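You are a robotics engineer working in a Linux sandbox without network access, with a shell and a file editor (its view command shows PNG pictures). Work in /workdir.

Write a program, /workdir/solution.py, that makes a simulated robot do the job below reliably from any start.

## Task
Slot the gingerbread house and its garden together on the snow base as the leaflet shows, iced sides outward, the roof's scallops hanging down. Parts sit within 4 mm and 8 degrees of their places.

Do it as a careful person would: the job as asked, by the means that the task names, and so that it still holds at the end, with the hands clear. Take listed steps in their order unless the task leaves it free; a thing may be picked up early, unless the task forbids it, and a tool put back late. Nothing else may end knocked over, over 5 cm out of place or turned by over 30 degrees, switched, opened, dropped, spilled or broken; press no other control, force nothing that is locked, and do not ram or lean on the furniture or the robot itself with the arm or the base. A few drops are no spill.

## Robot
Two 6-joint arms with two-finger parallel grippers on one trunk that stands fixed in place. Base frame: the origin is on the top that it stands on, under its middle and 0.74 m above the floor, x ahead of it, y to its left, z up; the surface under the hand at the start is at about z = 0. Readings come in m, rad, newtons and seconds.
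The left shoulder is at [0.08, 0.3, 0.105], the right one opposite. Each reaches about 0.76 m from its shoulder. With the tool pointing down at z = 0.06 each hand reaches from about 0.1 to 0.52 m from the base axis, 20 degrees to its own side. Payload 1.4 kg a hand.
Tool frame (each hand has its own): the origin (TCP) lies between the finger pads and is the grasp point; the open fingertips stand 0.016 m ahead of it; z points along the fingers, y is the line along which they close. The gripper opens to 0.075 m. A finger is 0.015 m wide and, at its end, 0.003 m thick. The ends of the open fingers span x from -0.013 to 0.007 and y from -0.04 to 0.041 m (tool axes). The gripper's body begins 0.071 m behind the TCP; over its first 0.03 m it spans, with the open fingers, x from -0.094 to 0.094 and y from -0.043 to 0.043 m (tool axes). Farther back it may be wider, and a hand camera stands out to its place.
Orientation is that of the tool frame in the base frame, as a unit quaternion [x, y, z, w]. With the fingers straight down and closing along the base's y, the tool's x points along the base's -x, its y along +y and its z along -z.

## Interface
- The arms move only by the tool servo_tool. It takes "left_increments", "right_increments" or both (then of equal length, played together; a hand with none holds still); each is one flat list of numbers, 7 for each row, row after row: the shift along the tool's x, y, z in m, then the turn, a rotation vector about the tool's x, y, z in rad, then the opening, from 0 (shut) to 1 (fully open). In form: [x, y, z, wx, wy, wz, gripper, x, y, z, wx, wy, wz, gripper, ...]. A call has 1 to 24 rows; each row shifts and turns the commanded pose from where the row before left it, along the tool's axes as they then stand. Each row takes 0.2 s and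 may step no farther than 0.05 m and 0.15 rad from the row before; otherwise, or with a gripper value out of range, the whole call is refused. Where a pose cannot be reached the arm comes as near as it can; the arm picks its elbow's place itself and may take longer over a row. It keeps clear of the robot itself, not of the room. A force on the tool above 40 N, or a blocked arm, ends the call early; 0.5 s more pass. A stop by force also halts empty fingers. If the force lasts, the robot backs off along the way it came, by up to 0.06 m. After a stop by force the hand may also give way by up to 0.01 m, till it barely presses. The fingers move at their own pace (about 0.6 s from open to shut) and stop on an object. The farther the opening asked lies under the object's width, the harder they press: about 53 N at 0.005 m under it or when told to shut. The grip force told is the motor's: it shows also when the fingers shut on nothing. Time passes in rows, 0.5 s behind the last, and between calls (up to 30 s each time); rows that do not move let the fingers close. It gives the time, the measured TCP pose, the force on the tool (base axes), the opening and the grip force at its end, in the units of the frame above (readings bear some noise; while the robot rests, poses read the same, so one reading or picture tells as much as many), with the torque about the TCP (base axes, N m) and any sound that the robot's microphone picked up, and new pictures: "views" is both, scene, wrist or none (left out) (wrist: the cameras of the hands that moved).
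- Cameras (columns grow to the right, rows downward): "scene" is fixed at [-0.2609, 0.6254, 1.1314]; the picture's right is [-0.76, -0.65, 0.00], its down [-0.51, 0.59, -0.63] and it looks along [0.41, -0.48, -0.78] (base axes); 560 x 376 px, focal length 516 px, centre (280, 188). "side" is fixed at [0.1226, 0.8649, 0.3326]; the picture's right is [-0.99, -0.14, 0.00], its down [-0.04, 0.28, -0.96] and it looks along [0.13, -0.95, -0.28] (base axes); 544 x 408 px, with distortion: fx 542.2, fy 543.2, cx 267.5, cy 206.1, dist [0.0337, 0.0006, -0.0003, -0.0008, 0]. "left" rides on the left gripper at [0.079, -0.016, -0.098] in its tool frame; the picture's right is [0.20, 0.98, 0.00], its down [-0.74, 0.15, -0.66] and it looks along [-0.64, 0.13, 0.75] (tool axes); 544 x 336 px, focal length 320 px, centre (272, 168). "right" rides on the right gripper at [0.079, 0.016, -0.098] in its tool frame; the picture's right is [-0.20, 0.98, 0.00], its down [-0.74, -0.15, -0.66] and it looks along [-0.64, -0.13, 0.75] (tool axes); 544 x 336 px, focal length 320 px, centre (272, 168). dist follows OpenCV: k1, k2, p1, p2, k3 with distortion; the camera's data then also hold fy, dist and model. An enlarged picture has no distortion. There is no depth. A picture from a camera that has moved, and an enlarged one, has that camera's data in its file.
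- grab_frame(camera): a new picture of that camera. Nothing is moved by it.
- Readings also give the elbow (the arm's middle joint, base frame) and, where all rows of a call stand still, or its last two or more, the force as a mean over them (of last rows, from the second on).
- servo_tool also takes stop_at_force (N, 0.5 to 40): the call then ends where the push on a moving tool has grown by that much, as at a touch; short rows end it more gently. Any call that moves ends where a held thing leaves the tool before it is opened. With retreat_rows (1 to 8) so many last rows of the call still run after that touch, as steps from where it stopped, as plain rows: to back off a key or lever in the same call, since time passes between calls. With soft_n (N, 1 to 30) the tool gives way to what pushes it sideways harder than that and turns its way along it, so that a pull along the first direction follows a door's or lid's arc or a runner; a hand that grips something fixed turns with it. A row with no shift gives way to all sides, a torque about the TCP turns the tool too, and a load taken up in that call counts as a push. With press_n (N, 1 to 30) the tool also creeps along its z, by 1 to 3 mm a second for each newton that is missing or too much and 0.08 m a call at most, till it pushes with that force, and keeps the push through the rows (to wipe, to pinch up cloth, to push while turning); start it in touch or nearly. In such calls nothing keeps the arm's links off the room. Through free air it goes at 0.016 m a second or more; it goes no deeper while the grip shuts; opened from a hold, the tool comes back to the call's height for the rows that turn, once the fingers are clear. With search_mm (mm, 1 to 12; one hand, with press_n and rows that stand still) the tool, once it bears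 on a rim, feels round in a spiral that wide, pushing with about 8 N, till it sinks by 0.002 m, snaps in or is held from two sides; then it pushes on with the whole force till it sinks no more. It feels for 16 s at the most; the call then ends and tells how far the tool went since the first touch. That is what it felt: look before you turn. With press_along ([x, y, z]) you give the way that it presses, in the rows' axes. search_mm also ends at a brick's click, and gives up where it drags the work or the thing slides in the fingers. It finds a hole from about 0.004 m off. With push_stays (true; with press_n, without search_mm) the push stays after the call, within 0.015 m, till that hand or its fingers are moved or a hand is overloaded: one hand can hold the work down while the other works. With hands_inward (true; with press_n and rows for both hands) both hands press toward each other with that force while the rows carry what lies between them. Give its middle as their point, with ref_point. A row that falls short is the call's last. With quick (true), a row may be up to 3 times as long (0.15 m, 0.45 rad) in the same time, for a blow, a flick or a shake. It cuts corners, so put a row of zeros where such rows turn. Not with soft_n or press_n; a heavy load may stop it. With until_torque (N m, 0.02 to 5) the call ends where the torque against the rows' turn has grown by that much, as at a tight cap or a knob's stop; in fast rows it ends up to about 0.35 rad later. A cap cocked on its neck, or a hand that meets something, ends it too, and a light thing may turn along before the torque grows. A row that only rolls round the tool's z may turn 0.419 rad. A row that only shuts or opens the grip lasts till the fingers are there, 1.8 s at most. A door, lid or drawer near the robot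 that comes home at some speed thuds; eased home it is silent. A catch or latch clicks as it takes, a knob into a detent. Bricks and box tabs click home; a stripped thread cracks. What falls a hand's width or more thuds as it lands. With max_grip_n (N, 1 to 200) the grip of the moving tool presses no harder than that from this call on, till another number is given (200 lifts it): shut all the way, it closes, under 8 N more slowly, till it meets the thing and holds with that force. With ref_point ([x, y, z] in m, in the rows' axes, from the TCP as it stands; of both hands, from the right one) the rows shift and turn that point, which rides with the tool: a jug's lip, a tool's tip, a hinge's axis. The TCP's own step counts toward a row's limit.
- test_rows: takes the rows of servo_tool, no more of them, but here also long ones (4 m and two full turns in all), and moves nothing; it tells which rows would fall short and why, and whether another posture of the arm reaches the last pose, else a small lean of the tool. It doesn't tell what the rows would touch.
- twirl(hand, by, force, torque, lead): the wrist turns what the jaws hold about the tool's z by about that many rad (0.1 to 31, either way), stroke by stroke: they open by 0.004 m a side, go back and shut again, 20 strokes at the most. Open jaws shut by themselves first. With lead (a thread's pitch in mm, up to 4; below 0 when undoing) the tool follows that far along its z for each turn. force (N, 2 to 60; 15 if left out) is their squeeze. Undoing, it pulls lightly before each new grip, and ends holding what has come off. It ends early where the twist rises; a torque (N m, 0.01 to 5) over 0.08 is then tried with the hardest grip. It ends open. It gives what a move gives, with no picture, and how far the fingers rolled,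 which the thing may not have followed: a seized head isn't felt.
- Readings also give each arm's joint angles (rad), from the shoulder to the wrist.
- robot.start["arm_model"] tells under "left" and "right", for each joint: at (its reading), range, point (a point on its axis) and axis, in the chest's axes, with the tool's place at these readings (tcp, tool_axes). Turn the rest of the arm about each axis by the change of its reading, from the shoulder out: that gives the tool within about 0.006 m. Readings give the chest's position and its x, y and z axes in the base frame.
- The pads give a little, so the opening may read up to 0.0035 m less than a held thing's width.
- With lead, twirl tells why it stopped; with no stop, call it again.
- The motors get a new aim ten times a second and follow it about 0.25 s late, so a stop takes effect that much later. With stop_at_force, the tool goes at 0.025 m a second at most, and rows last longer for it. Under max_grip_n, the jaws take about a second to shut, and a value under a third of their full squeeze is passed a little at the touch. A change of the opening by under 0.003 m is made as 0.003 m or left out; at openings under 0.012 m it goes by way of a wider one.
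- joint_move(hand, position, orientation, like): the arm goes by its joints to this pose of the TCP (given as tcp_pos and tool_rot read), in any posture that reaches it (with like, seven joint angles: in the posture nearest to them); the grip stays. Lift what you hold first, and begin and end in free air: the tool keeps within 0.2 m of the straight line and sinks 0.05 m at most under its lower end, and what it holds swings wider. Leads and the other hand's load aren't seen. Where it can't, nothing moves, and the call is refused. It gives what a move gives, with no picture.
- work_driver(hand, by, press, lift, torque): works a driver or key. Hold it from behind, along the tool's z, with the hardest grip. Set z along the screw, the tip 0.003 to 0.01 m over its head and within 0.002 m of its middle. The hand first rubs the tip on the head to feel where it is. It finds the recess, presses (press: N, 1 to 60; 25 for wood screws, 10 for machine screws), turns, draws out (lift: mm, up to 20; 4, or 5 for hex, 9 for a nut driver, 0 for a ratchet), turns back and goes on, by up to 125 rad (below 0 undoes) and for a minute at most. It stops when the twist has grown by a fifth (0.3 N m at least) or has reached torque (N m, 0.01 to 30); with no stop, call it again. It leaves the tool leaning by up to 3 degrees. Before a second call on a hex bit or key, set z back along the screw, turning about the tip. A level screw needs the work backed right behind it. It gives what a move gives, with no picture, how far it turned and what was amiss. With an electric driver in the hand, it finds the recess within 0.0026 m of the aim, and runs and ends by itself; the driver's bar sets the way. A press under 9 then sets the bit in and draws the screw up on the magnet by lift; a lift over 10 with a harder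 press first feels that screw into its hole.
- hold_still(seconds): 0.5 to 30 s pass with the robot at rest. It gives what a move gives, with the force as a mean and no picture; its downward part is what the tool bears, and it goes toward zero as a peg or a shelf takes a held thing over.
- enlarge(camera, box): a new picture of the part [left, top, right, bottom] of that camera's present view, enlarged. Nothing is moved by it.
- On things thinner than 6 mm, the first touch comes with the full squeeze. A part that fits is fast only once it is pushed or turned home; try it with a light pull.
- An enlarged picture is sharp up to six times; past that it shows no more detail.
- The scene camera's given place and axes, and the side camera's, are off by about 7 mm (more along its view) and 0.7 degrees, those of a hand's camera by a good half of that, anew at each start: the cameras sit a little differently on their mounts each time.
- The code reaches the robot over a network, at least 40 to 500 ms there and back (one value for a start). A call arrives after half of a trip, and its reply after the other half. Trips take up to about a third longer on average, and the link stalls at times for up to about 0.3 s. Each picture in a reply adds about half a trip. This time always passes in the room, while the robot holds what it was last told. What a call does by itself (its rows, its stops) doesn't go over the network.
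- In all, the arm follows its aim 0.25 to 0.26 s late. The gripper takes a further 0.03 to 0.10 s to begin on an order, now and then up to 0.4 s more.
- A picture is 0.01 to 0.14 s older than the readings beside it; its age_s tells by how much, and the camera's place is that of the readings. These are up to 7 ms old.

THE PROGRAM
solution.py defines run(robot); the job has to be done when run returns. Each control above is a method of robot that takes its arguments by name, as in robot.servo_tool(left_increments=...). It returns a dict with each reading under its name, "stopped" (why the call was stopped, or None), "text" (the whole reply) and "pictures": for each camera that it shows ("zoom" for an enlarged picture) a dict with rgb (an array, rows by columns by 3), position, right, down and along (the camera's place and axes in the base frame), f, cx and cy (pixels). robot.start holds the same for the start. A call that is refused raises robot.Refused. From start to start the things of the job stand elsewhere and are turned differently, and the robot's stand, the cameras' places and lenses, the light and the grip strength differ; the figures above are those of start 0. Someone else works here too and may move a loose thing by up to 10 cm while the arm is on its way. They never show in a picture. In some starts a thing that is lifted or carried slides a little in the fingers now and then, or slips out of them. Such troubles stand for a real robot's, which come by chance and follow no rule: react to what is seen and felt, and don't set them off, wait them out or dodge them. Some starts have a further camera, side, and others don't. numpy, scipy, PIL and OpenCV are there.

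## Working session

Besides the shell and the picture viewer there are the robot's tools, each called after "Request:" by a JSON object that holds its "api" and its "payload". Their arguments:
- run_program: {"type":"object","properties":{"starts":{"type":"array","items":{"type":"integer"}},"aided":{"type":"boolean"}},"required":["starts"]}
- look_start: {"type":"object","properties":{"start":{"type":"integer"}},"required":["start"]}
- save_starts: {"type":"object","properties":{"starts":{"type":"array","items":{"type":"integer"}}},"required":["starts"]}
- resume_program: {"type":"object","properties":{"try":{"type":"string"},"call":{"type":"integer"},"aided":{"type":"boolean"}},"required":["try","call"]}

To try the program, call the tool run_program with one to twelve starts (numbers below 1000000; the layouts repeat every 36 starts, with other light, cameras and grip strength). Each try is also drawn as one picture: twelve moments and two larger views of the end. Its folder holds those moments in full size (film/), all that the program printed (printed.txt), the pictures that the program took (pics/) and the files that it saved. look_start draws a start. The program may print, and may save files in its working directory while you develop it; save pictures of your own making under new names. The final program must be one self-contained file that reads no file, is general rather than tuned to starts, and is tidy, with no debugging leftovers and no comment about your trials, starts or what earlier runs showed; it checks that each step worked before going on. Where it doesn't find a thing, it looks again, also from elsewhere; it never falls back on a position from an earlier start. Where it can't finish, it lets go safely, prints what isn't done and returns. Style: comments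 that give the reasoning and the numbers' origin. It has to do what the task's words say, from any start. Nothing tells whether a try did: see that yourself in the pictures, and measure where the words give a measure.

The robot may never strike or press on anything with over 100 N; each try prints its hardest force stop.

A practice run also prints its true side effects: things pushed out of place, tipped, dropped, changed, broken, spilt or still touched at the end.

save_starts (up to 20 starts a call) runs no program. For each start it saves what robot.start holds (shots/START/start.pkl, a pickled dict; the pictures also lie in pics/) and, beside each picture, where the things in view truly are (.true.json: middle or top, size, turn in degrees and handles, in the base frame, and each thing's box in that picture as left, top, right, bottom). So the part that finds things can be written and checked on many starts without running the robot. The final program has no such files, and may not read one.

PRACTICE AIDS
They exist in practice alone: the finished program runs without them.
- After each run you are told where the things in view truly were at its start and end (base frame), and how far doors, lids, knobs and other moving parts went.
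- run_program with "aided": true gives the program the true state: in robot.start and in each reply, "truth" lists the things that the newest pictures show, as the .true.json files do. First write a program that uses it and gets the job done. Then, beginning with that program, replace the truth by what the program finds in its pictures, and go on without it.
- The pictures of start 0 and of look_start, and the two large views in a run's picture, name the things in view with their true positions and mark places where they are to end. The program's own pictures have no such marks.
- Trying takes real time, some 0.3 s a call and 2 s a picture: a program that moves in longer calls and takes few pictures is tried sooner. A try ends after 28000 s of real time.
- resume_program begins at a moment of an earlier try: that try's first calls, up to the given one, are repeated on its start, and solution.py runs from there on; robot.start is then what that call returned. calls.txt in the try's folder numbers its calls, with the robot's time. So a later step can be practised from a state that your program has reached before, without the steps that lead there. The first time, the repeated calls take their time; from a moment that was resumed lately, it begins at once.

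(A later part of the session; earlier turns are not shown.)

```bash
cd /workdir; cat dev/arm.py; cat dev/model.py
```

```text
from model import *
#--
# ---------------------------------------------------------------------------------------------------------------
# The robot's body, as balls (x, y, z, radius in mm) that were sized from its outline in pictures.
# ---------------------------------------------------------------------------------------------------------------
LINK_BALLS = np.array([(0, 0, 0, -60, 55), (0, 10, 0, 0, 55)] + [(1, 0, 0, z, 45) for z in (50, 105, 160, 215)]
                      + [(2, 0, 0, 0, 58), (2, 45, 0, 50, 52)] + [(2, x, 0, 60, 42) for x in (100, 150, 200)]
                      + [(3, 0, 0, 0, 48), (3, 35, 0, -30, 45), (3, 68, 0, -74, 44), (4, 0, 0, 0, 44)])


def gripper_balls(hand, opening):
    """The gripper in the tool's frame. The fingers are points on their skin, no farther apart than a part is thick."""
    balls = [(x, y, -83, 25) for x in (-78, -45, -12) for y in (-23, 0, 23)] + [(-44, 0, -135, 36), (-82, 0, -106, 19)]
    balls += [(89, -18 * SIDE[hand], -107, 25)] + [(x, -0.2 * x * SIDE[hand], x / 5 - 130, 14) for x in (0, 20, 40, 60)]
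    for z in (16, 11, 5, -2, -10, -19, -29, -40, -52, -64):
        x0, x1, y0, y1 = (np.interp(z, FINGER[:, 0], FINGER[:, k]) for k in range(1, 5))
        for x in np.linspace(x0, x1, int((x1 - x0) / 13) + 2):
            for y in (y0, np.interp(x, (x0, x1), (0.6 * y1, y1))):
                balls += [(x, side * (y + opening * 500), z, 0) for side in (1, -1)]
    return np.array(balls, float) / 1000


def gripper_shape(opening):
    """What the gripper hides in a picture."""
    shape = Shape().box(-97, 10, -50, 50, -100, -64, 'unknown').box(-75, -13, -31, 31, -165, -100, 'unknown')
    for side, finger_shape in FINGERS.items():
        for quad in finger_shape.quads:
            shape.face(quad * 1000 + (0, side * opening * 500, 0), 'unknown')
    return shape.done()


LINK_SHAPES = {1: Shape().box(-35, 35, -38, 38, -40, 290, 'unknown').done(),
               2: Shape().box(-40, 250, -35, 35, 0, 95, 'unknown').done(),
               3: Shape().box(-38, 90, -38, 38, -105, 38, 'unknown').done(),
               6: Shape().box(82, 108, -30, 30, -130, -104, 'unknown').box(-15, 85, -18, 18, -135, -115, 'unknown').done()}


class Stopped(Exception):
    """A move or a step did not go as planned."""


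class NoWay(Stopped):
    """A move was not begun, since there is no room for it."""


class Arm:
    """Moves one arm by its joints and knows where its tool truly is.

    The readings miss the true pose by several degrees. Offsets of the joints, their flex under the arm's weight, their
    play, and offsets of the base and the tool explain that to about 0.4 mm; every picture refines these numbers."""

    # A joint comes to rest this far (rad) short of its command, give or take 0.003.
    FRICTION = np.array([7.5, 20, 14, 13, 11, 11]) / 1000
    PLAY = 0.003
    # Rows: joint offset (rad), flex (rad per N m), play (rad), base, tool, and the tool's rest in this posture (m, rad).
    GUESS = np.array([[0] * 6, [0, 0.7, 0, 6, 15, 0], [-3, -0.6, -0.4, -0.6, -1, -0.7], [0] * 6, [0] * 6, [0] * 6]) / 1000
    DOUBT = np.array([[20, 25, 25, 50, 50, 35], [0, 1, 1, 5, 12, 0], [1, 0.5, 0.5, 0.5, 0.8, 0.8],
                      [12, 12, 5, 15, 15, 15], [1, 1, 1, 6, 6, 6], [0.5, 0.5, 0.5, 2.5, 2.5, 2.5]]) / 1000
    SCATTER = np.diag([0.0003] * 3 + [0.0013] * 3) ** 2
    # Link, mass (kg) and its place: rough figures, since flex is learnt per N m of them.
    MASSES = ((1, 1.3, (0, 0, 0.132)), (2, 1.0, (0.12, 0, 0.05)), (3, 0.85, (0, 0, -0.06)), (5, 0.75, (-0.005, 0, -0.07)))

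    def __init__(self, robot, hand):
        self.robot, self.hand, self.stand = robot, hand, np.eye(4)
        self.errors, self.covariance = self.GUESS.copy(), np.diag(self.DOUBT.ravel() ** 2)
        self.eye, self.lens = camera_mount(hand), robot.start['pictures'][hand]
        self.heading, self.play = np.zeros(6), np.zeros(6)
        self.grip, self.held, self.q, self.partner = 1.0, None, None, None
        self.read(robot.start)
        self.command, self.order, self.run_up = self.measured, self.q, np.array([0, 0, 0, 12, 24, 17]) / 1000
        self.body = Thing(hand, gripper_shape(self.opening), self.tool(), rough=True)

    def read(self, reply):
        """The joint angles are told in steps of 0.1 degrees; the places of tool and elbow (0.1 mm) refine them."""
        hand = self.hand
        q = np.delete(reply[hand + '_joint angles'], 2)
        self.measured = pose(Rot.from_quat(reply[hand + '_tool_rot']).as_matrix(), reply[hand + '_tcp_pos'])
        frames = links(hand, q)
        axes, origins = joint_axes(hand, frames), frames[:, :3, 3]
        J = np.vstack([np.cross(axes, origins[6] - origins[:6]).T * 8, axes.T,
                       np.cross(axes, origins[2] - origins[:6]).T * (8, 8, 0, 0, 0, 0), np.eye(6)])
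        miss = np.r_[(self.measured[:3, 3] - origins[6]) * 8, twist(self.measured @ inv(frames[6]))[3:],
                     (reply[hand + '_elbow'] - origins[2]) * 8, np.zeros(6)]
        q = q + np.linalg.lstsq(J, miss, rcond=None)[0]
        if self.q is not None:
            self.play = np.clip(self.play + (q - self.q) / self.PLAY, -1, 1)
        self.q, self.opening, self.force = q, reply[hand + '_opening'], np.array(reply[hand + '_wrist_force'])
        self.squeeze = reply[hand + '_finger_force']

    def weight_torques(self, q):
        frames = links(self.hand, q)
        axes, torques = joint_axes(self.hand, frames), np.zeros(6)
        for link, mass, place in self.MASSES:
            lever = move(frames[link], place) - frames[:link + 1, :3, 3]
            torques[:link + 1] += 9.81 * mass * (axes[:link + 1, 1] * lever[:, 0] - axes[:link + 1, 0] * lever[:, 1])
        return torques

    def frames(self, q):
        """The true frames of joints and tool in the kit's frame, good enough for planning."""
        offset, flex, play, base, tool, local = self.errors
        frames = self.stand @ screw(base) @ links(self.hand, q + offset + flex * self.weight_torques(self.q))
        frames[..., 6, :, :] = frames[..., 6, :, :] @ screw(tool + local)
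        return frames

    def tool(self, errors=None):
        """The tool's true pose now."""
        offset, flex, play, base, tool, local = self.errors if errors is None else errors
        true = self.q + offset + flex * self.weight_torques(self.q) + play * self.play
        return self.stand @ screw(base) @ links(self.hand, true)[6] @ screw(tool + local)

    def joints(self, T):
        """The readings at which the tool is truly at T, leaving the play aside."""
        offset, flex, play, base, tool, local = self.errors
        q = inverse_kinematics(self.hand, inv(self.stand @ screw(base)) @ T @ inv(screw(tool + local))) - offset
        return q - flex * self.weight_torques(q if q.ndim == 1 and np.isfinite(q).all() else self.q)

    def withdrawn(self, T, distance):
        """The tool drawn straight back from T. Where the wrist would near its stop, the tool leans outward as it goes."""
        T = T @ shift(np.multiply.outer(distance, (0, 0, -1)))
        q = self.joints(T)
        lean = 0.75 * np.clip(np.nan_to_num(q[..., 3], nan=np.pi) - HIGH[3] + 0.2, 0, 0.4)
        azimuth = turn(2, -SIDE[self.hand] * q[..., 0])
        return about(T[..., :3, 3], azimuth @ turn(1, -lean) @ inv(azimuth)) @ T

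    def doubt(self):
        """The covariance of the tool's pose, and how that pose depends on the errors."""
        back = inv(self.tool())
        H = np.array([twist(back @ self.tool(self.errors + step.reshape(6, 6))) for step in np.eye(36) * 1e-5]).T / 1e-5
        return H @ self.covariance @ H.T + self.SCATTER, H

    def learn(self, T, covariance):
        """Takes in the tool's pose as a fit found it, which began from tool() and doubt()."""
        before, H = self.doubt()
        gain = self.covariance @ H.T @ np.linalg.inv(before)
        self.errors = self.errors + (gain @ twist(inv(self.tool()) @ T)).reshape(6, 6)
        self.covariance = self.covariance - gain @ (before - covariance) @ gain.T

    def forget(self):
        """What was left over in the last posture tells nothing of the next; the rest may have drifted a little."""
        self.errors[5] = self.covariance[30:] = self.covariance[:, 30:] = 0
        self.covariance += np.diag((self.DOUBT * np.c_[[0.004] * 5 + [1]]).ravel() ** 2)

    def balls(self, q, opening):
        """Middles and radii of the balls that make up the arm at these joint angles."""
        frames, gripper = self.frames(q), gripper_balls(self.hand, opening)
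        frame = frames[..., LINK_BALLS[:, 0], :, :]
        arm = (frame[..., :3, :3] @ LINK_BALLS[:, 1:4, None])[..., 0] / 1000 + frame[..., :3, 3]
        return np.concatenate([arm, move(frames[..., 6, :, :], gripper[:, :3])], -2), np.r_[LINK_BALLS[:, 4] / 1000, gripper[:, 3]]

    def send(self, commands):
        """Plays commanded joint angles, one a row. The robot rounds increments to 4 places, so that is done here too."""
        if np.isnan(commands).any():
            raise NoWay('out of reach')
        rows = []
        for q in commands:
            target = links(self.hand, np.clip(q, LOW + 0.01, HIGH - 0.01))[6]
            step = twist(inv(self.command) @ target)
            for T in between(self.command, target, int(max(np.linalg.norm(step[:3]) / 0.048, np.linalg.norm(step[3:]) / 0.145)) + 1):
                row = twist(inv(self.command) @ T).round(4)
                self.command = self.command @ screw(row)
                rows.append([*row, self.grip])
        self.order = np.array(commands[-1])
        return self.play_rows(rows)

    def play_rows(self, rows):
        for k in range(0, len(rows), 24):
            reply = self.robot.servo_tool(**{self.hand + '_increments': np.ravel(rows[k:k + 24]).tolist()})
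            self.read(reply)
            self.partner.read(reply)
            if reply['stopped'] or 'out of reach' in reply['text']:
                self.command, self.order = self.measured, self.q
                raise Stopped(reply['stopped'] or 'out of reach')
        return reply

    def follow(self, path):
        """Leads the joints along a path, each command ahead of its joint by the friction."""
        commands, last = [], self.q
        if np.abs(path[-1] - last).max() > 0.25:
            self.forget()
        for q in path:
            self.heading = np.where(np.abs(q - last) > 0.0003, np.sign(q - last), self.heading)
            self.play = np.clip(self.play + (q - last) / self.PLAY, -1, 1)
            commands.append(q + self.FRICTION * self.heading)
            last = q
        self.q = last
        return self.send(commands)

    def slide(self, T, step=0.004):
        """Moves the tool on a straight line, by about `step` a row."""
        way = twist(inv(self.tool()) @ T)
        count = int(max(np.linalg.norm(way[:3]), 0.15 * np.linalg.norm(way[3:])) / step) + 1
        return self.trace(between(self.tool(), T, count))

    def trace(self, poses):
        path = np.array([self.joints(T) for T in poses])
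        if slack(path).min() < 0:
            raise NoWay('out of reach')
        way = np.diff(np.vstack([self.q + self.errors[2] * self.play, path]), axis=0)
        play, steps = self.play, []
        for q, step in zip(path, way):
            play = np.where(np.abs(step) > 0.0015, np.sign(step), play)
            steps.append(q - self.errors[2] * play)
        return self.follow(steps)

    def settle(self, T, point, within=0.001, tries=6):
        """Nudges the joints till `point` (in the tool's frame) and the tool's axes are where T puts them.
        A joint that is right is left slack; one that sticks gets a little more each time."""
        extra = np.zeros(6)
        for k in range(tries + 1):
            miss = twist(inv(self.tool() @ shift(point)) @ T @ shift(point))
            error = self.joints(T) - self.q - self.errors[2] * self.play
            if k == tries or (np.linalg.norm(miss[:3]) < within and np.linalg.norm(miss[3:]) < 8 * within):
                return miss
            way = np.sign(error) * (np.abs(error) > 0.0012)
            before = self.q
            self.send([self.q + (error - self.errors[2] * (way - self.play) + way * (self.FRICTION - 0.001 + extra)) * np.abs(way)])
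            extra = np.where((way * (self.q - before) < 0.6 * np.abs(error)) & (way != 0), extra + 0.002, 0)

    def wrist_plan(self, T, points):
        """For `points` (in the tool's frame) to come where T puts them: the turns of the shoulder and the three wrist
        joints, how far each of those moves the points sideways, and the sideways miss if only the shoulder turns."""
        frames, now = self.frames(self.q), move(self.tool(), points)
        J = np.cross(joint_axes(self.hand, frames)[:, None], now - frames[:6, None, :3, 3])[[1, 3, 4, 5]]
        miss = move(T, points) - now
        A, b = (np.concatenate([x[..., :2].reshape(*x.shape[:-2], -1), 5 * x[..., 2].mean(-1)[..., None]], -1) for x in (J, miss))
        turns = np.linalg.solve(A @ A.T + 1e-4 * np.eye(4), A @ b)
        left = (miss - J[0] * miss[:, 2].mean() / J[0, :, 2].mean())[:, :2]
        return turns, np.abs(turns) * np.linalg.norm(J[..., :2], axis=2).max(1), np.linalg.norm(left, axis=1).max()

    def align(self, T, points, within, tries=10):
        """Aims the points at their places below. A joint can't take a small step, as it jumps once it breaks free.
        So the wrist joints that are off are drawn back and run up to their mark anew, while all others keep still."""
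        for _ in range(tries):
            turns, effects, miss = self.wrist_plan(T, points)
            if miss < within:
                return
            joints = 3 + np.nonzero(effects[1:] >= min(0.6 * within, effects[1:].max()))[0]
            marks = (self.q + self.errors[2] * (self.play - 1))[joints] + turns[joints - 2]
            rows = np.tile(self.order, (5, 1))
            rows[:, joints] = marks + np.outer((0, 0, 1, 1, 0), self.run_up[joints]) - np.outer((1, 1, 0, 0, 0), 0.032)
            self.send(rows)
            self.play[joints] = 1
            self.run_up[joints] = np.clip(self.run_up[joints] + 0.4 * (marks - self.q[joints]), 0.005, 0.03)

    def dip(self, depth, point):
        """Lowers a point of the tool (raises it, for a depth below 0) by the shoulder alone, which leaves the aim as it is."""
        frames = self.frames(self.q)
        lever = -np.cross(joint_axes(self.hand, frames)[1], move(frames[6], point) - frames[1, :3, 3])[2]
        rows = np.tile(self.order, (6, 1))
        rows[:, 1] = self.q[1] + (0.021 if depth > 0 else -0.027) + depth / lever * np.linspace(-0.25, 1, 6)
        self.send(rows)

    def relax(self):
        return self.send([self.q])

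    def open_to(self, width):
        self.grip = min(1.0, width / 0.075)
        return self.send([self.q] * 3)

    def pinch(self, width, squeeze):
        """Closes to about `squeeze` under a thing's width and returns the force; the full grip would break gingerbread.
        The fingers act as a spring of 5 N a mm. They go by whole mm from where they are (by 2 mm at the narrow end), and
        squeeze fully if they stall short of what is asked. So a second row eases the order, too little to move them."""
        start, wanted = self.opening * 1000, (width - squeeze) * 1000
        if wanted < 12:
            aim = 2 * start + 2 * round(wanted / 2 - start)
            asked = (aim + 0.5, min(aim + 1.35, width * 1000 + 0.3))
        else:
            aim = start + round(wanted - start)
            asked = (aim, aim + 1.3)
        self.grip = asked[1] / 75
        # A row that stands still would wait for the fingers.
        self.play_rows([[0, 0, step, 0, 0, 0, mm / 75] for step, mm in zip((0.0002, -0.0002), asked)])
        return self.squeeze
from vision import *
#--
# ---------------------------------------------------------------------------------------------------------------
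# The kit. Sizes are in mm, measured in enlarged pictures. The kit's frame has z = 0 on the table, x toward the
# leaflet and y to the left. A flat part's frame has its origin in the middle of its foot, z up, the icing toward -x.
# ---------------------------------------------------------------------------------------------------------------
FRONT = np.array([[0, 0, -1.0], [-1, 0, 0], [0, 1, 0]])  # (right, up, out of the iced side) in a part's frame
HOUSE_X, HOUSE_Y, SNOW_Z, SLOT_Z, MAT_Z, RACK_Z = 395, 25, 27, 17, 9, 12
SLOPE, LUG, SHOULDER = 114.8, 62.1, 106.3  # a gable's slope is |u| + v = SLOPE, from the lug up to the shoulder


def at(x, y, z, yaw=0.0):
    return shift(np.array([x, y, z]) / 1000) @ turn(2, np.radians(yaw))


def plate(outline, *piping, colour='icing'):
    shape = Shape().prism([outline], -3.5, 3.5, 'ginger', FRONT, bevel=0.45)
    for points in piping:
        shape.line(np.array(points, float), 3.9, 2.0, colour, FRONT)
    return shape.done()


def gable(*piping):
    half = [(38.7, 0), (40.7, 2), (40.7, 32), (49.3, 32), (49.3, 2), (51.3, 0), (65, 0), (65, 45.3), (73.6, 54), (68.6, 59),
            (LUG, SLOPE - LUG), (SLOPE - SHOULDER, SHOULDER), (5, SHOULDER), (5, 115.5), (2.5, 118)]
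    wave = np.array([(9, 101), (14, 93.5), (20, 90), (25, 82.5), (30.5, 79.5), (35.5, 72), (41, 69), (46.5, 60.5), (52, 57.5)])
    return plate(mirrored(half), wave, wave * (-1, 1), *piping)


def ridge_strip():
    shape = Shape().prism([rect(-75, 75, -18, 18)] + [rect(x - 4.5, x + 4.5, -5.8, 5.8) for x in (-52, 52)], 0, 8, 'ginger')
    for x in (-31, 31):
        shape.prism([circle(x, 0, 12.3, 16), circle(x, 0, 9.7, 16)], 8, 14, 'icing')
    return shape.prism([rect(-13.5, 13.5, -13.5, 13.5), rect(-10.7, 10.7, -10.7, 10.7)], 8, 14, 'icing').done()


def snow_base():
    slots = [(x, HOUSE_Y + side * y, a, b) for side in (-1, 1)
             for x, y, a, b in ((HOUSE_X, 45, 70.8, 4.25), (288, 72, 4.25, 10.8), (238, 60, 4.25, 30.8), (302, 26, 5.75, 5.75))]
    holes = [circle(x, y, a) if a == b else rect(x - a, x + a, y - b, y + b) for x, y, a, b in slots]
    shape = Shape().prism([rect(220, 480, -85, 135)] + holes, MAT_Z, SNOW_Z, 'snow', inside='hollow')
    for x, y, a, b in slots:
        shape.face(np.c_[rect(x - a, x + a, y - b, y + b), np.full(4, SLOT_Z)], 'hollow')
        rim = rect(x - a - 2.0, x + a + 2.0, y - b - 2.0, y + b + 2.0)
        shape.line(np.vstack([rim, rim[:1]]), SNOW_Z + 0.1, 1.5, 'rim')
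    for k in range(5):
        shape.patch(circle(236 + 21 * k, HOUSE_Y - 4 * (-1) ** k, 8, 16), SNOW_Z + 0.25, 'dot')
    return shape.done()


# Racks: middle, half length, half length of the slot.
RACKS = ([(x, 250, 84, 76.7) for x in (240, 310, 390, 465)] + [(x, -200, 84, 76.7) for x in (400, 475)]
         + [(320, y, 38, 11.8) for y in (-155, -240)] + [(240, y, 38, 31.7) for y in (-155, -245)])


def board():
    shape = Shape().box(210, 500, -395, 445, 0, 8, 'wood').box(214, 496, -391, 441, 8, MAT_Z, 'mat')
    for x, y, length, slot in RACKS:
        hole = rect(x - 4.3, x + 4.3, y - slot, y + slot)
        shape.prism([rect(x - 12, x + 12, y - length, y + length), hole], MAT_Z, 21, 'wood')
        shape.face(np.c_[hole, np.full(4, RACK_Z)], 'wood')
    shape.prism([rect(367, 473, -359, -331)] + [circle(x, -345, 5.75) for x in (385, 455)], MAT_Z, 27, 'wood')
    for x in (260, 340):
        shape.box(x - 5, x + 5, 367, 417, MAT_Z, 19, 'wood')
    return shape.done()


SHAPES = dict(
    wall=plate(mirrored([(70, 0), (70, 70), (58.3, 70), (56.3, 68), (56.3, 40), (47.7, 40), (47.7, 68), (45.7, 70)]),
               *[[(u + d, 26), (u + d, 50)] for u in (-22, 22) for d in (-11, 0, 11)],
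               *[[(u - 11, v), (u + 11, v)] for u in (-22, 22) for v in (26, 38, 50)]),
    door=gable(np.vstack([[(16, 2)], circle(0, 36.4, 16, 9, 0, np.pi), [(-16, 2)]])),
    window=gable(circle(0, 50.5, 16, 17, 0, 2 * np.pi), [(-16, 50.5), (16, 50.5)], [(0, 34.5), (0, 66.5)]),
    roof=plate(rect(-75, 75, 0, 66), *[circle(u, 63.2 - 13.5 * row, 9.2, 5, np.pi, 2 * np.pi) for row in range(4)
                                       for u in np.arange(-54 - 9 * (row % 2), 64, 18)]),
    tree=plate(mirrored([(10, 0), (10, 17), (27, 17), (12, 37), (21, 37), (7, 55), (13.5, 55), (0, 76)]),
               [(0, 69), (-7, 58), (7, 49), (-14, 40), (12, 30), (-19, 20)], colour='green'),
    man=plate(mirrored([(10, 0), (10, 12), (16, 13), (18, 19), (11, 31), (11, 37), (22, 36), (25, 41), (22, 46), (5.5, 49),
                        *circle(0, 59, 10, 6, -0.9, np.pi / 2).round(2)]), [(-19, 36), (-19, 44)], [(19, 36), (19, 44)]),
    fence=plate(mirrored([(30, 0), (30, 30), (24, 36), (18, 30), (12, 36), (6, 30), (0, 36)]),
                *[[(u, 14), (u, 32)] for u in range(-24, 25, 12)]),
    ridge=ridge_strip(),
    stick=Shape().lathe([(3.8, 0), (5, 1.3), (5, 58.7), (3.8, 60)], 'icing').done(),
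    gumdrop=Shape().lathe([(7.5, 0), (8.9, 1.5), (8.9, 13.5), (6, 21)], 'red').done(),
    chimney=Shape().prism([rect(-9.9, 9.9, -9.9, 9.9)], 0, 31.7, 'cocoa').prism([rect(-9.9, 9.9, -9.9, 9.9)], 31.7, 36, 'icing', bevel=0.45).done(),
    base=snow_base(), board=board())

RACKED = [('wall', at(240, 250, RACK_Z)), ('wall', at(310, 250, RACK_Z)), ('roof', at(390, 250, RACK_Z)),
          ('roof', at(465, 250, RACK_Z)), ('door', at(400, -200, RACK_Z)), ('window', at(475, -200, RACK_Z)),
          ('tree', at(320, -155, RACK_Z)), ('man', at(320, -240, RACK_Z)), ('fence', at(240, -155, RACK_Z)),
          ('fence', at(240, -245, RACK_Z)), ('ridge', at(300, 392, 19)), ('stick', at(385, -345, RACK_Z)),
          ('stick', at(455, -345, RACK_Z))]


def camera_mount(hand):
    """The hand camera's pose in the tool's frame, from the robot's data sheet."""
    s = SIDE[hand]
    axes = np.array([(0.2 * s, 0.98, 0), (-0.74, 0.15 * s, -0.66), (-0.64, 0.13 * s, 0.75)]).T
    return pose(Rot.from_matrix(axes).as_matrix(), (0.079, -0.016 * s, -0.098))


# A finger is a wedge, fitted to its outline in the hand camera. Rows: z, x from, x to, y from, y to (tool's frame).
FINGER = np.array([(-54, -78, 6.5, 3.2, 25.3), (-45, -61.4, 6.5, 2.9, 21.1), (-30, -45, 6.6, 1.8, 14.5), (-16, -32.1, 6.8, 0.8, 8.2),
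                   (-4, -21, 6.6, 0, 5.6), (6, -11.9, 6.8, -0.3, 3.7), (14, -4, 6.6, -0.3, 2.3), (16, -3.5, 5.3, 0.3, 1.9)])


def finger(side):
    rings = [np.array([(x1, y0, z), (x1, y1, z), (x0, min(y0 + 3, y1), z), (x0, y0, z)])[::side] * (1, side, 1)
             for z, x0, x1, y0, y1 in FINGER]
    return Shape().loft(rings, 'finger', -1).box(-97, 7, *sorted((side * 3.2, side * 26)), -70, -54, 'unknown', False).done()


FINGERS = {side: finger(side) for side in (1, -1)}

# What the arms must keep off: table, back wall, right wall, its foam panel, the cabinet, and the room that the leaflet
# may take (it leans back by 23 degrees or more and stands up to 50 mm to either side).
ROOM = (Shape().box(-200, 900, -700, 900, -100, 0, 'table').box(725, 900, -700, 900, 0, 900, 'table')
        .box(-200, 900, -700, -545, 0, 900, 'table').box(290, 900, 580, 900, 0, 205, 'table')
        .prism([[(515, 0), (760, 0), (760, 290), (638, 290)]], -310, 240, 'paper', np.array([[1, 0, 0], [0, 0, -1], [0, 1, 0]])).done())
# The camera pole, in the robot's frame.
POLE = (Shape().box(-45, 45, -45, 45, 0, 70, 'unknown')
        .prism([[(-25, 0), (25, 0), (-42, 500), (-92, 500)]], -25, 25, 'unknown', np.array([[1, 0, 0], [0, 0, -1], [0, 1, 0]])).done())
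```

```bash
cd /workdir; cat dev/vision.py
```

```text
from shape import *
#--
class Thing:
    """A shape at a pose in the kit's frame. A rough thing only hides others; its edges are not fitted."""

    def __init__(self, name, shape, T=None, rough=False):
        self.name, self.shape, self.rough = name, shape, rough
        self.T = np.eye(4) if T is None else T


class View:
    """A picture. Its camera sits at `eye` on the thing `mount`."""

    def __init__(self, picture, mount, eye=np.eye(4)):
        self.mount, self.eye, self.rgb = mount, eye, picture['rgb']
        self.f, self.c = picture['f'], np.array([picture['cx'], picture['cy']]) - 0.5
        self.size = np.array(self.rgb.shape[1::-1])
        if picture.get('dist') is not None:
            lens = np.array([[self.f, 0, self.c[0]], [0, picture.get('fy', self.f), self.c[1]], [0, 0, 1]])
            self.rgb = cv2.undistort(self.rgb, lens, np.array(picture['dist']), None, lens * [[1] * 3, [1, self.f / lens[1, 1], 1], [1] * 3])
        self.log = np.log(self.rgb.astype(np.float32) + 12)

    @property
    def T(self):
        return self.mount.T @ self.eye

    def fix(self):
        """Takes the camera off its mount, so that the picture stays good when the arm has gone on."""
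        self.mount, self.eye = Thing('camera', None, self.T), np.eye(4)
        return self

    def project(self, points):
        p = move(inv(self.T), points)
        return p[..., :2] / np.maximum(p[..., 2:], 1e-4) * self.f + self.c, p[..., 2]

    def rays(self, pixels):
        d = np.concatenate([(pixels - self.c) / self.f, np.ones_like(pixels[..., :1])], -1)
        return d @ self.T[:3, :3].T

    def sample(self, pixels, blur=0.0):
        image = cv2.GaussianBlur(self.log, (0, 0), blur) if blur else self.log
        return cv2.remap(image, pixels.astype(np.float32), None, cv2.INTER_LINEAR, borderMode=cv2.BORDER_REPLICATE)


def camera_pose(picture):
    return pose(Rot.from_matrix(np.array([picture['right'], picture['down'], picture['along']]).T).as_matrix(),
                picture['position'])


class Caster:
    """Tells for any pixels of a view which thing is seen there, how far off and in about what colour."""

    def __init__(self, view, things):
        self.view = view
        eye = inv(view.T)
        quads, colours, owners, unknown = [], [], [], []
        for k, thing in enumerate(things):
            shape = thing.shape
            up = shape.normals @ thing.T[2, :3]
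            quads.append(move(eye @ thing.T, shape.quads))
            # The light comes from above: upright faces get about 0.6 of the brightness of level ones.
            colours.append(LOG_COLOUR[shape.materials] + np.log(0.6 + 0.4 * np.sqrt(np.maximum(up, 0)) + 0.15 * np.minimum(up, 0))[:, None])
            owners.append(np.full(len(up), k))
            unknown.append(shape.materials == UNKNOWN)
        q = np.concatenate(quads)
        normal = np.cross(q[:, 2] - q[:, 0], q[:, 3] - q[:, 1])
        offset = np.einsum('ij,ij->i', normal, q[:, 0])
        ahead = q[..., 2] > 1e-3
        px = q[..., :2] / np.maximum(q[..., 2:], 1e-3) * view.f + view.c
        low = np.where(ahead.all(1)[:, None], px.min(1), -1e9)
        high = np.where(ahead.all(1)[:, None], px.max(1), 1e9)
        keep = (offset < -1e-14) & ahead.any(1) & (high > -20).all(1) & (low < view.size + 20).all(1)
        q, self.low, self.high = q[keep], low[keep], high[keep]
        self.planes = np.concatenate([np.cross(np.roll(q, -1, 1), q), (normal[keep] / offset[keep, None])[:, None]], 1)
        self.colours = np.vstack([np.concatenate(colours)[keep], LOG_COLOUR[MATERIALS.index('table')]])
        self.owners = np.append(np.concatenate(owners)[keep], -1)
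        self.unknown = np.append(np.concatenate(unknown)[keep], False)

    def cast(self, pixels):
        """Face (-1 for none) and depth for each pixel. Pixels are taken tile by tile, with the faces near the tile."""
        flat = pixels.reshape(-1, 2)
        rays = np.c_[(flat - self.view.c) / self.view.f, np.ones(len(flat))]
        face, depth = np.full(len(flat), -1), np.full(len(flat), 9.0)
        tile = (np.floor(flat / 40) @ (1, 1000)).astype(int)
        order = np.argsort(tile, kind='stable')
        for group in np.split(order, np.nonzero(np.diff(tile[order]))[0] + 1) if len(flat) else []:
            near = np.nonzero((self.high >= flat[group].min(0)).all(1) & (self.low <= flat[group].max(0)).all(1))[0]
            if len(near):
                d = (self.planes[near].reshape(-1, 3) @ rays[group].T).reshape(len(near), 5, -1)
                nearness = np.where(d[:, :4].min(1) >= -1e-13, d[:, 4], 0)
                best, value = nearness.argmax(0), nearness.max(0)
                face[group] = np.where(value > 0, near[best], -1)
                depth[group] = 1 / np.maximum(value, 1 / 9)
        return face.reshape(pixels.shape[:-1]), depth.reshape(pixels.shape[:-1])


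class Probes:
    """Points on the visible edges. Across each, the colours that the model predicts are slid along the picture's;
    `score` holds how well they agree at each offset. Comparing logarithms less their mean drops light and colour cast."""
    STEP, HALF = 0.5, 7

    def __init__(self, view, things, reach, scale=1.0, dense=(), most=500):
        self.view, self.scale = view, scale
        caster = Caster(view, things)
        points, along, owner = self.edge_points(view, things, scale, dense)
        px, z = view.project(points)
        keep = (z > 0.02) & (px > 4 * scale).all(1) & (px < view.size - 1 - 4 * scale).all(1)
        points, along, owner, px, z = points[keep], along[keep], owner[keep], px[keep], z[keep]
        tangent = view.project(points + 1e-4 * along)[0] - px
        normal = tangent[:, ::-1] * (1, -1) / np.maximum(np.linalg.norm(tangent, axis=1), 1e-12)[:, None]
        depth = caster.cast(px[:, None] + normal[:, None] * np.array([-0.02, 0.02])[:, None])[1]
        seen = np.nonzero(depth.min(1) > z - 0.0012)[0]
        special = np.isin(owner[seen], [k for k, thing in enumerate(things) if thing in dense])
        seen = np.concatenate([part[np.linspace(0, len(part) - 1, min(most, len(part))).astype(int)]
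                               for part in (seen[special], seen[~special])])
        points, owner, px, normal = points[seen], owner[seen], px[seen], normal[seen]

        fine = (np.arange(-2 * self.HALF - 5, 2 * self.HALF + 5) + 0.5) * self.STEP * scale / 2
        faces = caster.cast(px[:, None] + normal[:, None] * fine[:, None])[0]
        blur = np.exp(-0.5 * ((fine - np.arange(-self.HALF, self.HALF + 1)[:, None] * self.STEP * scale) / (0.75 * scale)) ** 2)
        # Light is blurred before the camera's gamma of 2.2, so the brighter side of an edge spreads.
        template = np.log((blur / blur.sum(1)[:, None]) @ np.exp(2.2 * caster.colours[faces])) / 2.2
        template = self.emphasise(template - template.mean(1, keepdims=True))
        strength = np.sqrt((template ** 2).sum(2).mean(1))
        keep = (strength > 0.03) & ~caster.unknown[faces].any(1)
        self.owner, self.px, self.normal = owner[keep], px[keep], normal[keep]
        template, strength = template[keep], strength[keep]
        self.things = things
        self.local = points[keep]
        for k in np.unique(self.owner):
            self.local[self.owner == k] = move(inv(things[k].T), self.local[self.owner == k])

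        self.count = int(np.ceil(reach / (self.STEP * scale)))
        self.offsets = np.arange(-self.count, self.count + 1) * self.STEP * scale
        self.score = np.zeros((len(self.px), len(self.offsets)))
        if len(self.px):
            s = np.arange(-self.count - self.HALF, self.count + self.HALF + 1) * self.STEP * scale
            line = self.px[:, None] + self.normal[:, None] * s[:, None]
            aside = self.normal[:, None, ::-1] * (1, -1) * scale
            seen = sum(view.sample(line + k * aside, 0.5 * scale if scale > 1 else 0) for k in (-1, 0, 1)) / 3
            window = np.lib.stride_tricks.sliding_window_view(self.emphasise(seen), 2 * self.HALF + 1, axis=1)
            window = window - window.mean(3, keepdims=True)
            norms = [np.sqrt((part ** 2).sum(2).mean(1))[:, None] + 1e-9 for part in (template[..., :1], template[..., 1:])]
            products = np.einsum('ndcw,nwc->ndc', window, template) / window.shape[3]
            bright, hue = products[..., 0] / norms[0], products[..., 1:].sum(2) / norms[1]
            # A shadow may turn the step in brightness round. That is forgiven where the hue tells the sides apart, but
            # then the hue's step has to be there. An edge far fainter than the model's, or than the grain, counts little.
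            hued = np.minimum(norms[1] / 0.15, 1)
            energy = (window ** 2).sum(2).mean(2) - hued * np.minimum(bright, 0) ** 2 + (0.02 + 0.2 * strength[:, None]) ** 2
            self.score = np.hypot(np.maximum(bright, 0), np.maximum(hue, 0)) / np.sqrt(energy)
            self.score *= 1 - 0.6 * hued * np.clip(1 - 2 * hue / norms[1], 0, 1)

    @staticmethod
    def emphasise(log_rgb):
        """Brightness and two axes of hue. Shade changes brightness more than hue, so brightness gets half the weight."""
        return log_rgb @ np.array([[0.29, 0.71, 0.41], [0.29, 0, -0.82], [0.29, -0.71, 0.41]])

    @staticmethod
    def edge_points(view, things, scale, dense):
        points, along, owner = [np.zeros((0, 3))], [np.zeros((0, 3))], [np.zeros(0, int)]
        for k, thing in enumerate(things):
            shape = thing.shape
            if thing.rough or not len(shape.edges):
                continue
            sight = move(inv(thing.T), view.T[:3, 3]) - shape.edges.mean(1)
            distance = np.linalg.norm(sight, axis=1)
            facing = np.einsum('esk,ek->es', shape.sides, sight) / distance[:, None]
            flat = np.einsum('ek,ek->e', shape.sides[:, 0], shape.sides[:, 1]) > 0.999
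            shown = np.choose(shape.kinds, [facing.max(1) > np.where(flat, 0.25, 0.01), facing.prod(1) < 0, facing.min(1) > 0.2])
            a, d = shape.edges[shown, 0], np.diff(shape.edges[shown], axis=1)[:, 0]
            length = np.linalg.norm(np.cross(d, sight[shown]), axis=1) / distance[shown] ** 2 * view.f
            n = np.where(length > 2 * scale, np.ceil(length / ((3 if thing in dense else 6) * scale)), 0).astype(int)
            edge = np.repeat(np.arange(len(n)), n)
            share = (np.arange(n.sum()) - np.repeat(np.cumsum(n) - n, n) + 0.5) / n[edge]
            points.append(move(thing.T, a[edge] + share[:, None] * d[edge]))
            along.append(d[edge] / np.linalg.norm(d[edge], axis=1)[:, None] @ thing.T[:3, :3].T)
            owner.append(np.full(len(edge), k))
        return np.concatenate(points), np.concatenate(along), np.concatenate(owner)

    def linearise(self, free):
        """Where the points now lie along their lines, and how that changes with a small move of each free thing."""
        world = np.empty_like(self.local)
        for k in np.unique(self.owner):
            world[self.owner == k] = move(self.things[k].T, self.local[self.owner == k])
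        view = self.view
        px, z = view.project(world)
        gradient = np.c_[self.normal * view.f, -np.einsum('ij,ij->i', self.normal, px - view.c)] / z[:, None]
        gradient = gradient @ view.T[:3, :3].T
        J = np.zeros((len(px), 6 * len(free)))
        for k, thing in enumerate(free):
            rows = np.ones(len(px), bool) if thing is view.mount else \
                self.owner == (self.things.index(thing) if thing in self.things else -1)
            g = gradient[rows] @ thing.T[:3, :3] * (-1 if thing is view.mount else 1)
            J[rows, 6 * k:6 * k + 6] = np.c_[g, np.cross(move(inv(thing.T), world[rows]), g)]
        return np.einsum('ij,ij->i', self.normal, px - self.px), J

    def peaks(self, at, spread):
        """For each point the best match near `at`: its offset and its score."""
        s = self.score
        is_peak = np.zeros(s.shape, bool)
        is_peak[:, 1:-1] = (s[:, 1:-1] >= s[:, :-2]) & (s[:, 1:-1] > s[:, 2:])
        merit = is_peak * s ** 4 / (1 + ((self.offsets - at[:, None]) / spread) ** 2)
        best = np.clip(merit.argmax(1), 1, s.shape[1] - 2)
        rows = np.arange(len(s))
        a, b, c = s[rows, best - 1], s[rows, best], s[rows, best + 1]
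        shift = np.clip(0.5 * (a - c) / np.minimum(a - 2 * b + c, -1e-9), -0.5, 0.5)
        return self.offsets[best] + shift * self.STEP * self.scale, b * is_peak[rows, best]


class Tie:
    """What is known beforehand: `thing` lies at T in the frame of `base` (None: the kit's), give or take
    `spread` (m and rad, along and about the axes of the frame `about`, given in the thing's own)."""

    def __init__(self, thing, base, T, spread, about=np.eye(4)):
        self.thing, self.base, self.T, self.about = thing, base, T, about
        self.weight = np.diag(1 / np.array(spread)) if np.ndim(spread) == 1 else np.linalg.inv(np.linalg.cholesky(spread))

    def linearise(self, free):
        expected = (self.T if self.base is None else self.base.T @ self.T) @ self.about
        frame = self.thing.T @ self.about
        J = np.zeros((6, 6 * len(free)))
        for k, thing in enumerate(free):
            if thing is self.thing or thing is self.base:
                J[:, 6 * k:6 * k + 6] = adjoint(inv(frame) @ thing.T) * (1 if thing is self.thing else -1)
        return self.weight @ twist(inv(expected) @ frame), self.weight @ J


class Fit:
    """Moves the free things and cameras till the model's edges lie on the pictures' edges.
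    `scenes` pairs each view with the things that it may show."""

    def __init__(self, scenes, free, ties):
        self.scenes, self.free, self.ties = scenes, free, ties
        self.random = np.random.default_rng(0)
        self.probes, self.covariance = [], None

    def prior(self):
        terms = [tie.linearise(self.free) for tie in self.ties]
        return np.concatenate([t[0] for t in terms]), np.vstack([t[1] for t in terms])

    def step(self, change):
        for k, thing in enumerate(self.free):
            thing.T = thing.T @ screw(change[6 * k:6 * k + 6])

    def probe(self, reaches):
        self.probes = [Probes(view, things, max(reach, 5), max(1.0, reach / 12), self.free)
                       for (view, things), reach in zip(self.scenes, reaches)]

    def search(self, rounds=5, tries=600):
        """Draws poses from the prior and narrows in on those whose edges score best, to get past false minima."""
        r, P = self.prior()
        covariance = np.linalg.inv(P.T @ P)
        lines = [(p, *p.linearise(self.free)) for p in self.probes if len(p.px)]
        mean = np.zeros(len(covariance))
        best = mean
        for k in range(rounds):
            draws = mean + self.random.standard_normal((tries, len(mean))) @ np.linalg.cholesky(covariance).T
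            draws[0] = best
            total = -1.5 * ((r + draws @ P.T) ** 2).sum(1)
            for p, at, J in lines:
                width = max(1, 2 * (rounds - k) - 1)
                table = cv2.blur(cv2.dilate(p.score ** 4, np.ones((1, width))), (width, 1))
                index = np.clip(np.rint((at + draws @ J.T) / (p.STEP * p.scale)).astype(int) + p.count, 0, 2 * p.count)
                total += table[np.arange(len(at)), index].sum(1)
            elite = draws[np.argsort(-total)[:tries // 15]]
            best, mean = elite[0], elite.mean(0)
            covariance = 0.15 * covariance + np.cov(elite.T)
        self.step(best)

    def descend(self, spreads):
        for spread in spreads:
            r, P = self.prior()
            H, g = P.T @ P, P.T @ r
            for p in self.probes:
                if len(p.px):
                    at, J = p.linearise(self.free)
                    found, score = p.peaks(at, spread * p.scale)
                    # Neighbouring points share their errors, so each counts as good to a whole pixel only.
                    w = score ** 4 / (1 + ((found - at) / (spread * p.scale)) ** 2) ** 2 / p.scale ** 2
                    H += J.T @ (J * w[:, None])
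                    g += J.T @ (w * (at - found))
            self.covariance = np.linalg.inv(H)
            self.step(-self.covariance @ g)

    def run(self):
        """Goes from coarse to fine, beginning with as many pixels as the ties leave the edges free to be off."""
        self.probe(np.zeros(len(self.scenes)))
        P = self.prior()[1]
        covariance = np.linalg.inv(P.T @ P)
        slopes = [p.linearise(self.free)[1] for p in self.probes]
        reaches = np.array([np.percentile(np.sqrt(np.sum(J @ covariance * J, 1)), 90) if len(J) else 0 for J in slopes])
        reaches = np.minimum(2.5 * reaches, 60)
        while reaches.max() > 6:
            self.probe(reaches)
            self.search()
            self.descend((2.5, 2, 1.5, 1.2))
            reaches /= 2.5
            if reaches.max() <= 6:
                self.probe(reaches)
        self.descend((2, 1.5, 1, 0.8, 0.7, 0.7))
        return self

    def support(self, thing=None, view=None):
        """How many points on the thing (None: on all that is not free) are in sight, and what share lies on an edge."""
        good = []
        for p in self.probes:
            if len(p.px) and view in (None, p.view):
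                at = p.linearise([])[0]
                found, score = p.peaks(at, 1.0)
                mine = np.array([t is thing if thing else t not in self.free for t in p.things])[p.owner]
                good.append(((score > 0.65) & (np.abs(found - at) < 1.2))[mine])
        good = np.concatenate(good) if good else np.zeros(0)
        return len(good), float(good.mean()) if len(good) else 0.0

    def spread(self, thing, base=None):
        """The covariance of a thing's pose, or of its pose as seen from `base`."""
        J = Tie(thing, base, np.eye(4), np.ones(6)).linearise(self.free)[1]
        return J @ self.covariance @ J.T


class Glance:
    """A picture beside what the model expects in it, to tell by colour what else is there. It works on every other pixel."""

    def __init__(self, view, things):
        self.view, caster = view, Caster(view, things)
        pixels = np.stack(np.meshgrid(*(np.arange(0.0, n - 1, 2) for n in view.size)), -1)
        faces, depth = caster.cast(pixels)
        hidden = cv2.dilate(caster.unknown[faces].astype(np.uint8), np.ones((5, 5))) > 0
        self.depth = np.where(hidden, 0, depth)
        seen, self.expected = Probes.emphasise(view.sample(pixels, 0.7)), Probes.emphasise(caster.colours[faces])
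        # The kit, or the table where little of the kit shows, gives the light's brightness and cast.
        known = ~hidden & ((faces >= 0) | (((faces >= 0) & ~hidden).mean() < 0.08))
        self.seen = seen - (np.median((seen - self.expected)[known], axis=0) if known.any() else 0)
        # The model may be a pixel or two off.
        self.misfit = np.min([self.distance(self.seen, np.roll(self.expected, (i, j), (0, 1))) for i in (-1, 1) for j in (-1, 1)], 0)

    @staticmethod
    def distance(seen, colour):
        """A squared distance of colours. Shade and gloss change a colour's brightness and purity much, its hue little."""
        hue, brighter = colour[..., 1:] @ (1, 1j) + 1e-6, (seen - colour)[..., 0]
        off = (seen - colour)[..., 1:] @ (1, 1j) * np.abs(hue) / hue
        return (brighter / np.where(brighter > 0, 0.45, 0.7)) ** 2 + (off.real / (0.13 + 0.12 * np.abs(hue))) ** 2 + (off.imag / 0.06) ** 2

    def votes(self, spots, poses):
        """For each pose of a shape's spots: the sum of votes (1: it looks like the shape, -1: like what else would be
        there) and their weight, which is about 1 for a shape in full view against another colour."""
        points, normals, materials = spots
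        world = move(poses, points)
        px, z = self.view.project(world)
        column, row = np.moveaxis(np.rint(np.clip(px, -2, self.view.size) / 2).astype(int), -1, 0)
        inside = (row >= 0) & (row < len(self.depth)) & (column >= 0) & (column < self.depth.shape[1]) & (z > 0.03)
        pixel = row * inside, column * inside
        sight = self.view.T[:3, 3] - world
        facing = (normals @ np.swapaxes(poses[..., :3, :3], -1, -2) * sight).sum(-1) / np.linalg.norm(sight, axis=-1)
        matt, glossy = (Probes.emphasise(np.log(0.8 * np.exp(LOG_COLOUR[materials]) + white)) for white in (0, 40))
        weight = 4 * np.maximum(facing, 0) * (inside & (z < self.depth[pixel] + 0.004))
        weight *= np.minimum(self.distance(self.expected[pixel], matt) / 3, 1)
        own = np.minimum(self.distance(self.seen[pixel], matt), self.distance(self.seen[pixel], glossy))
        return (weight * np.tanh((np.minimum(self.misfit[pixel], 9) - own) / 3)).mean(-1), weight.mean(-1)


def vote(glances, spots, poses, caution):
    """The mean vote of several pictures. `caution` is the weight of a vote of 0 that counts with them."""
    votes, weight = np.sum([glance.votes(spots, poses) for glance in glances], 0)
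    return votes / (weight + caution)
```

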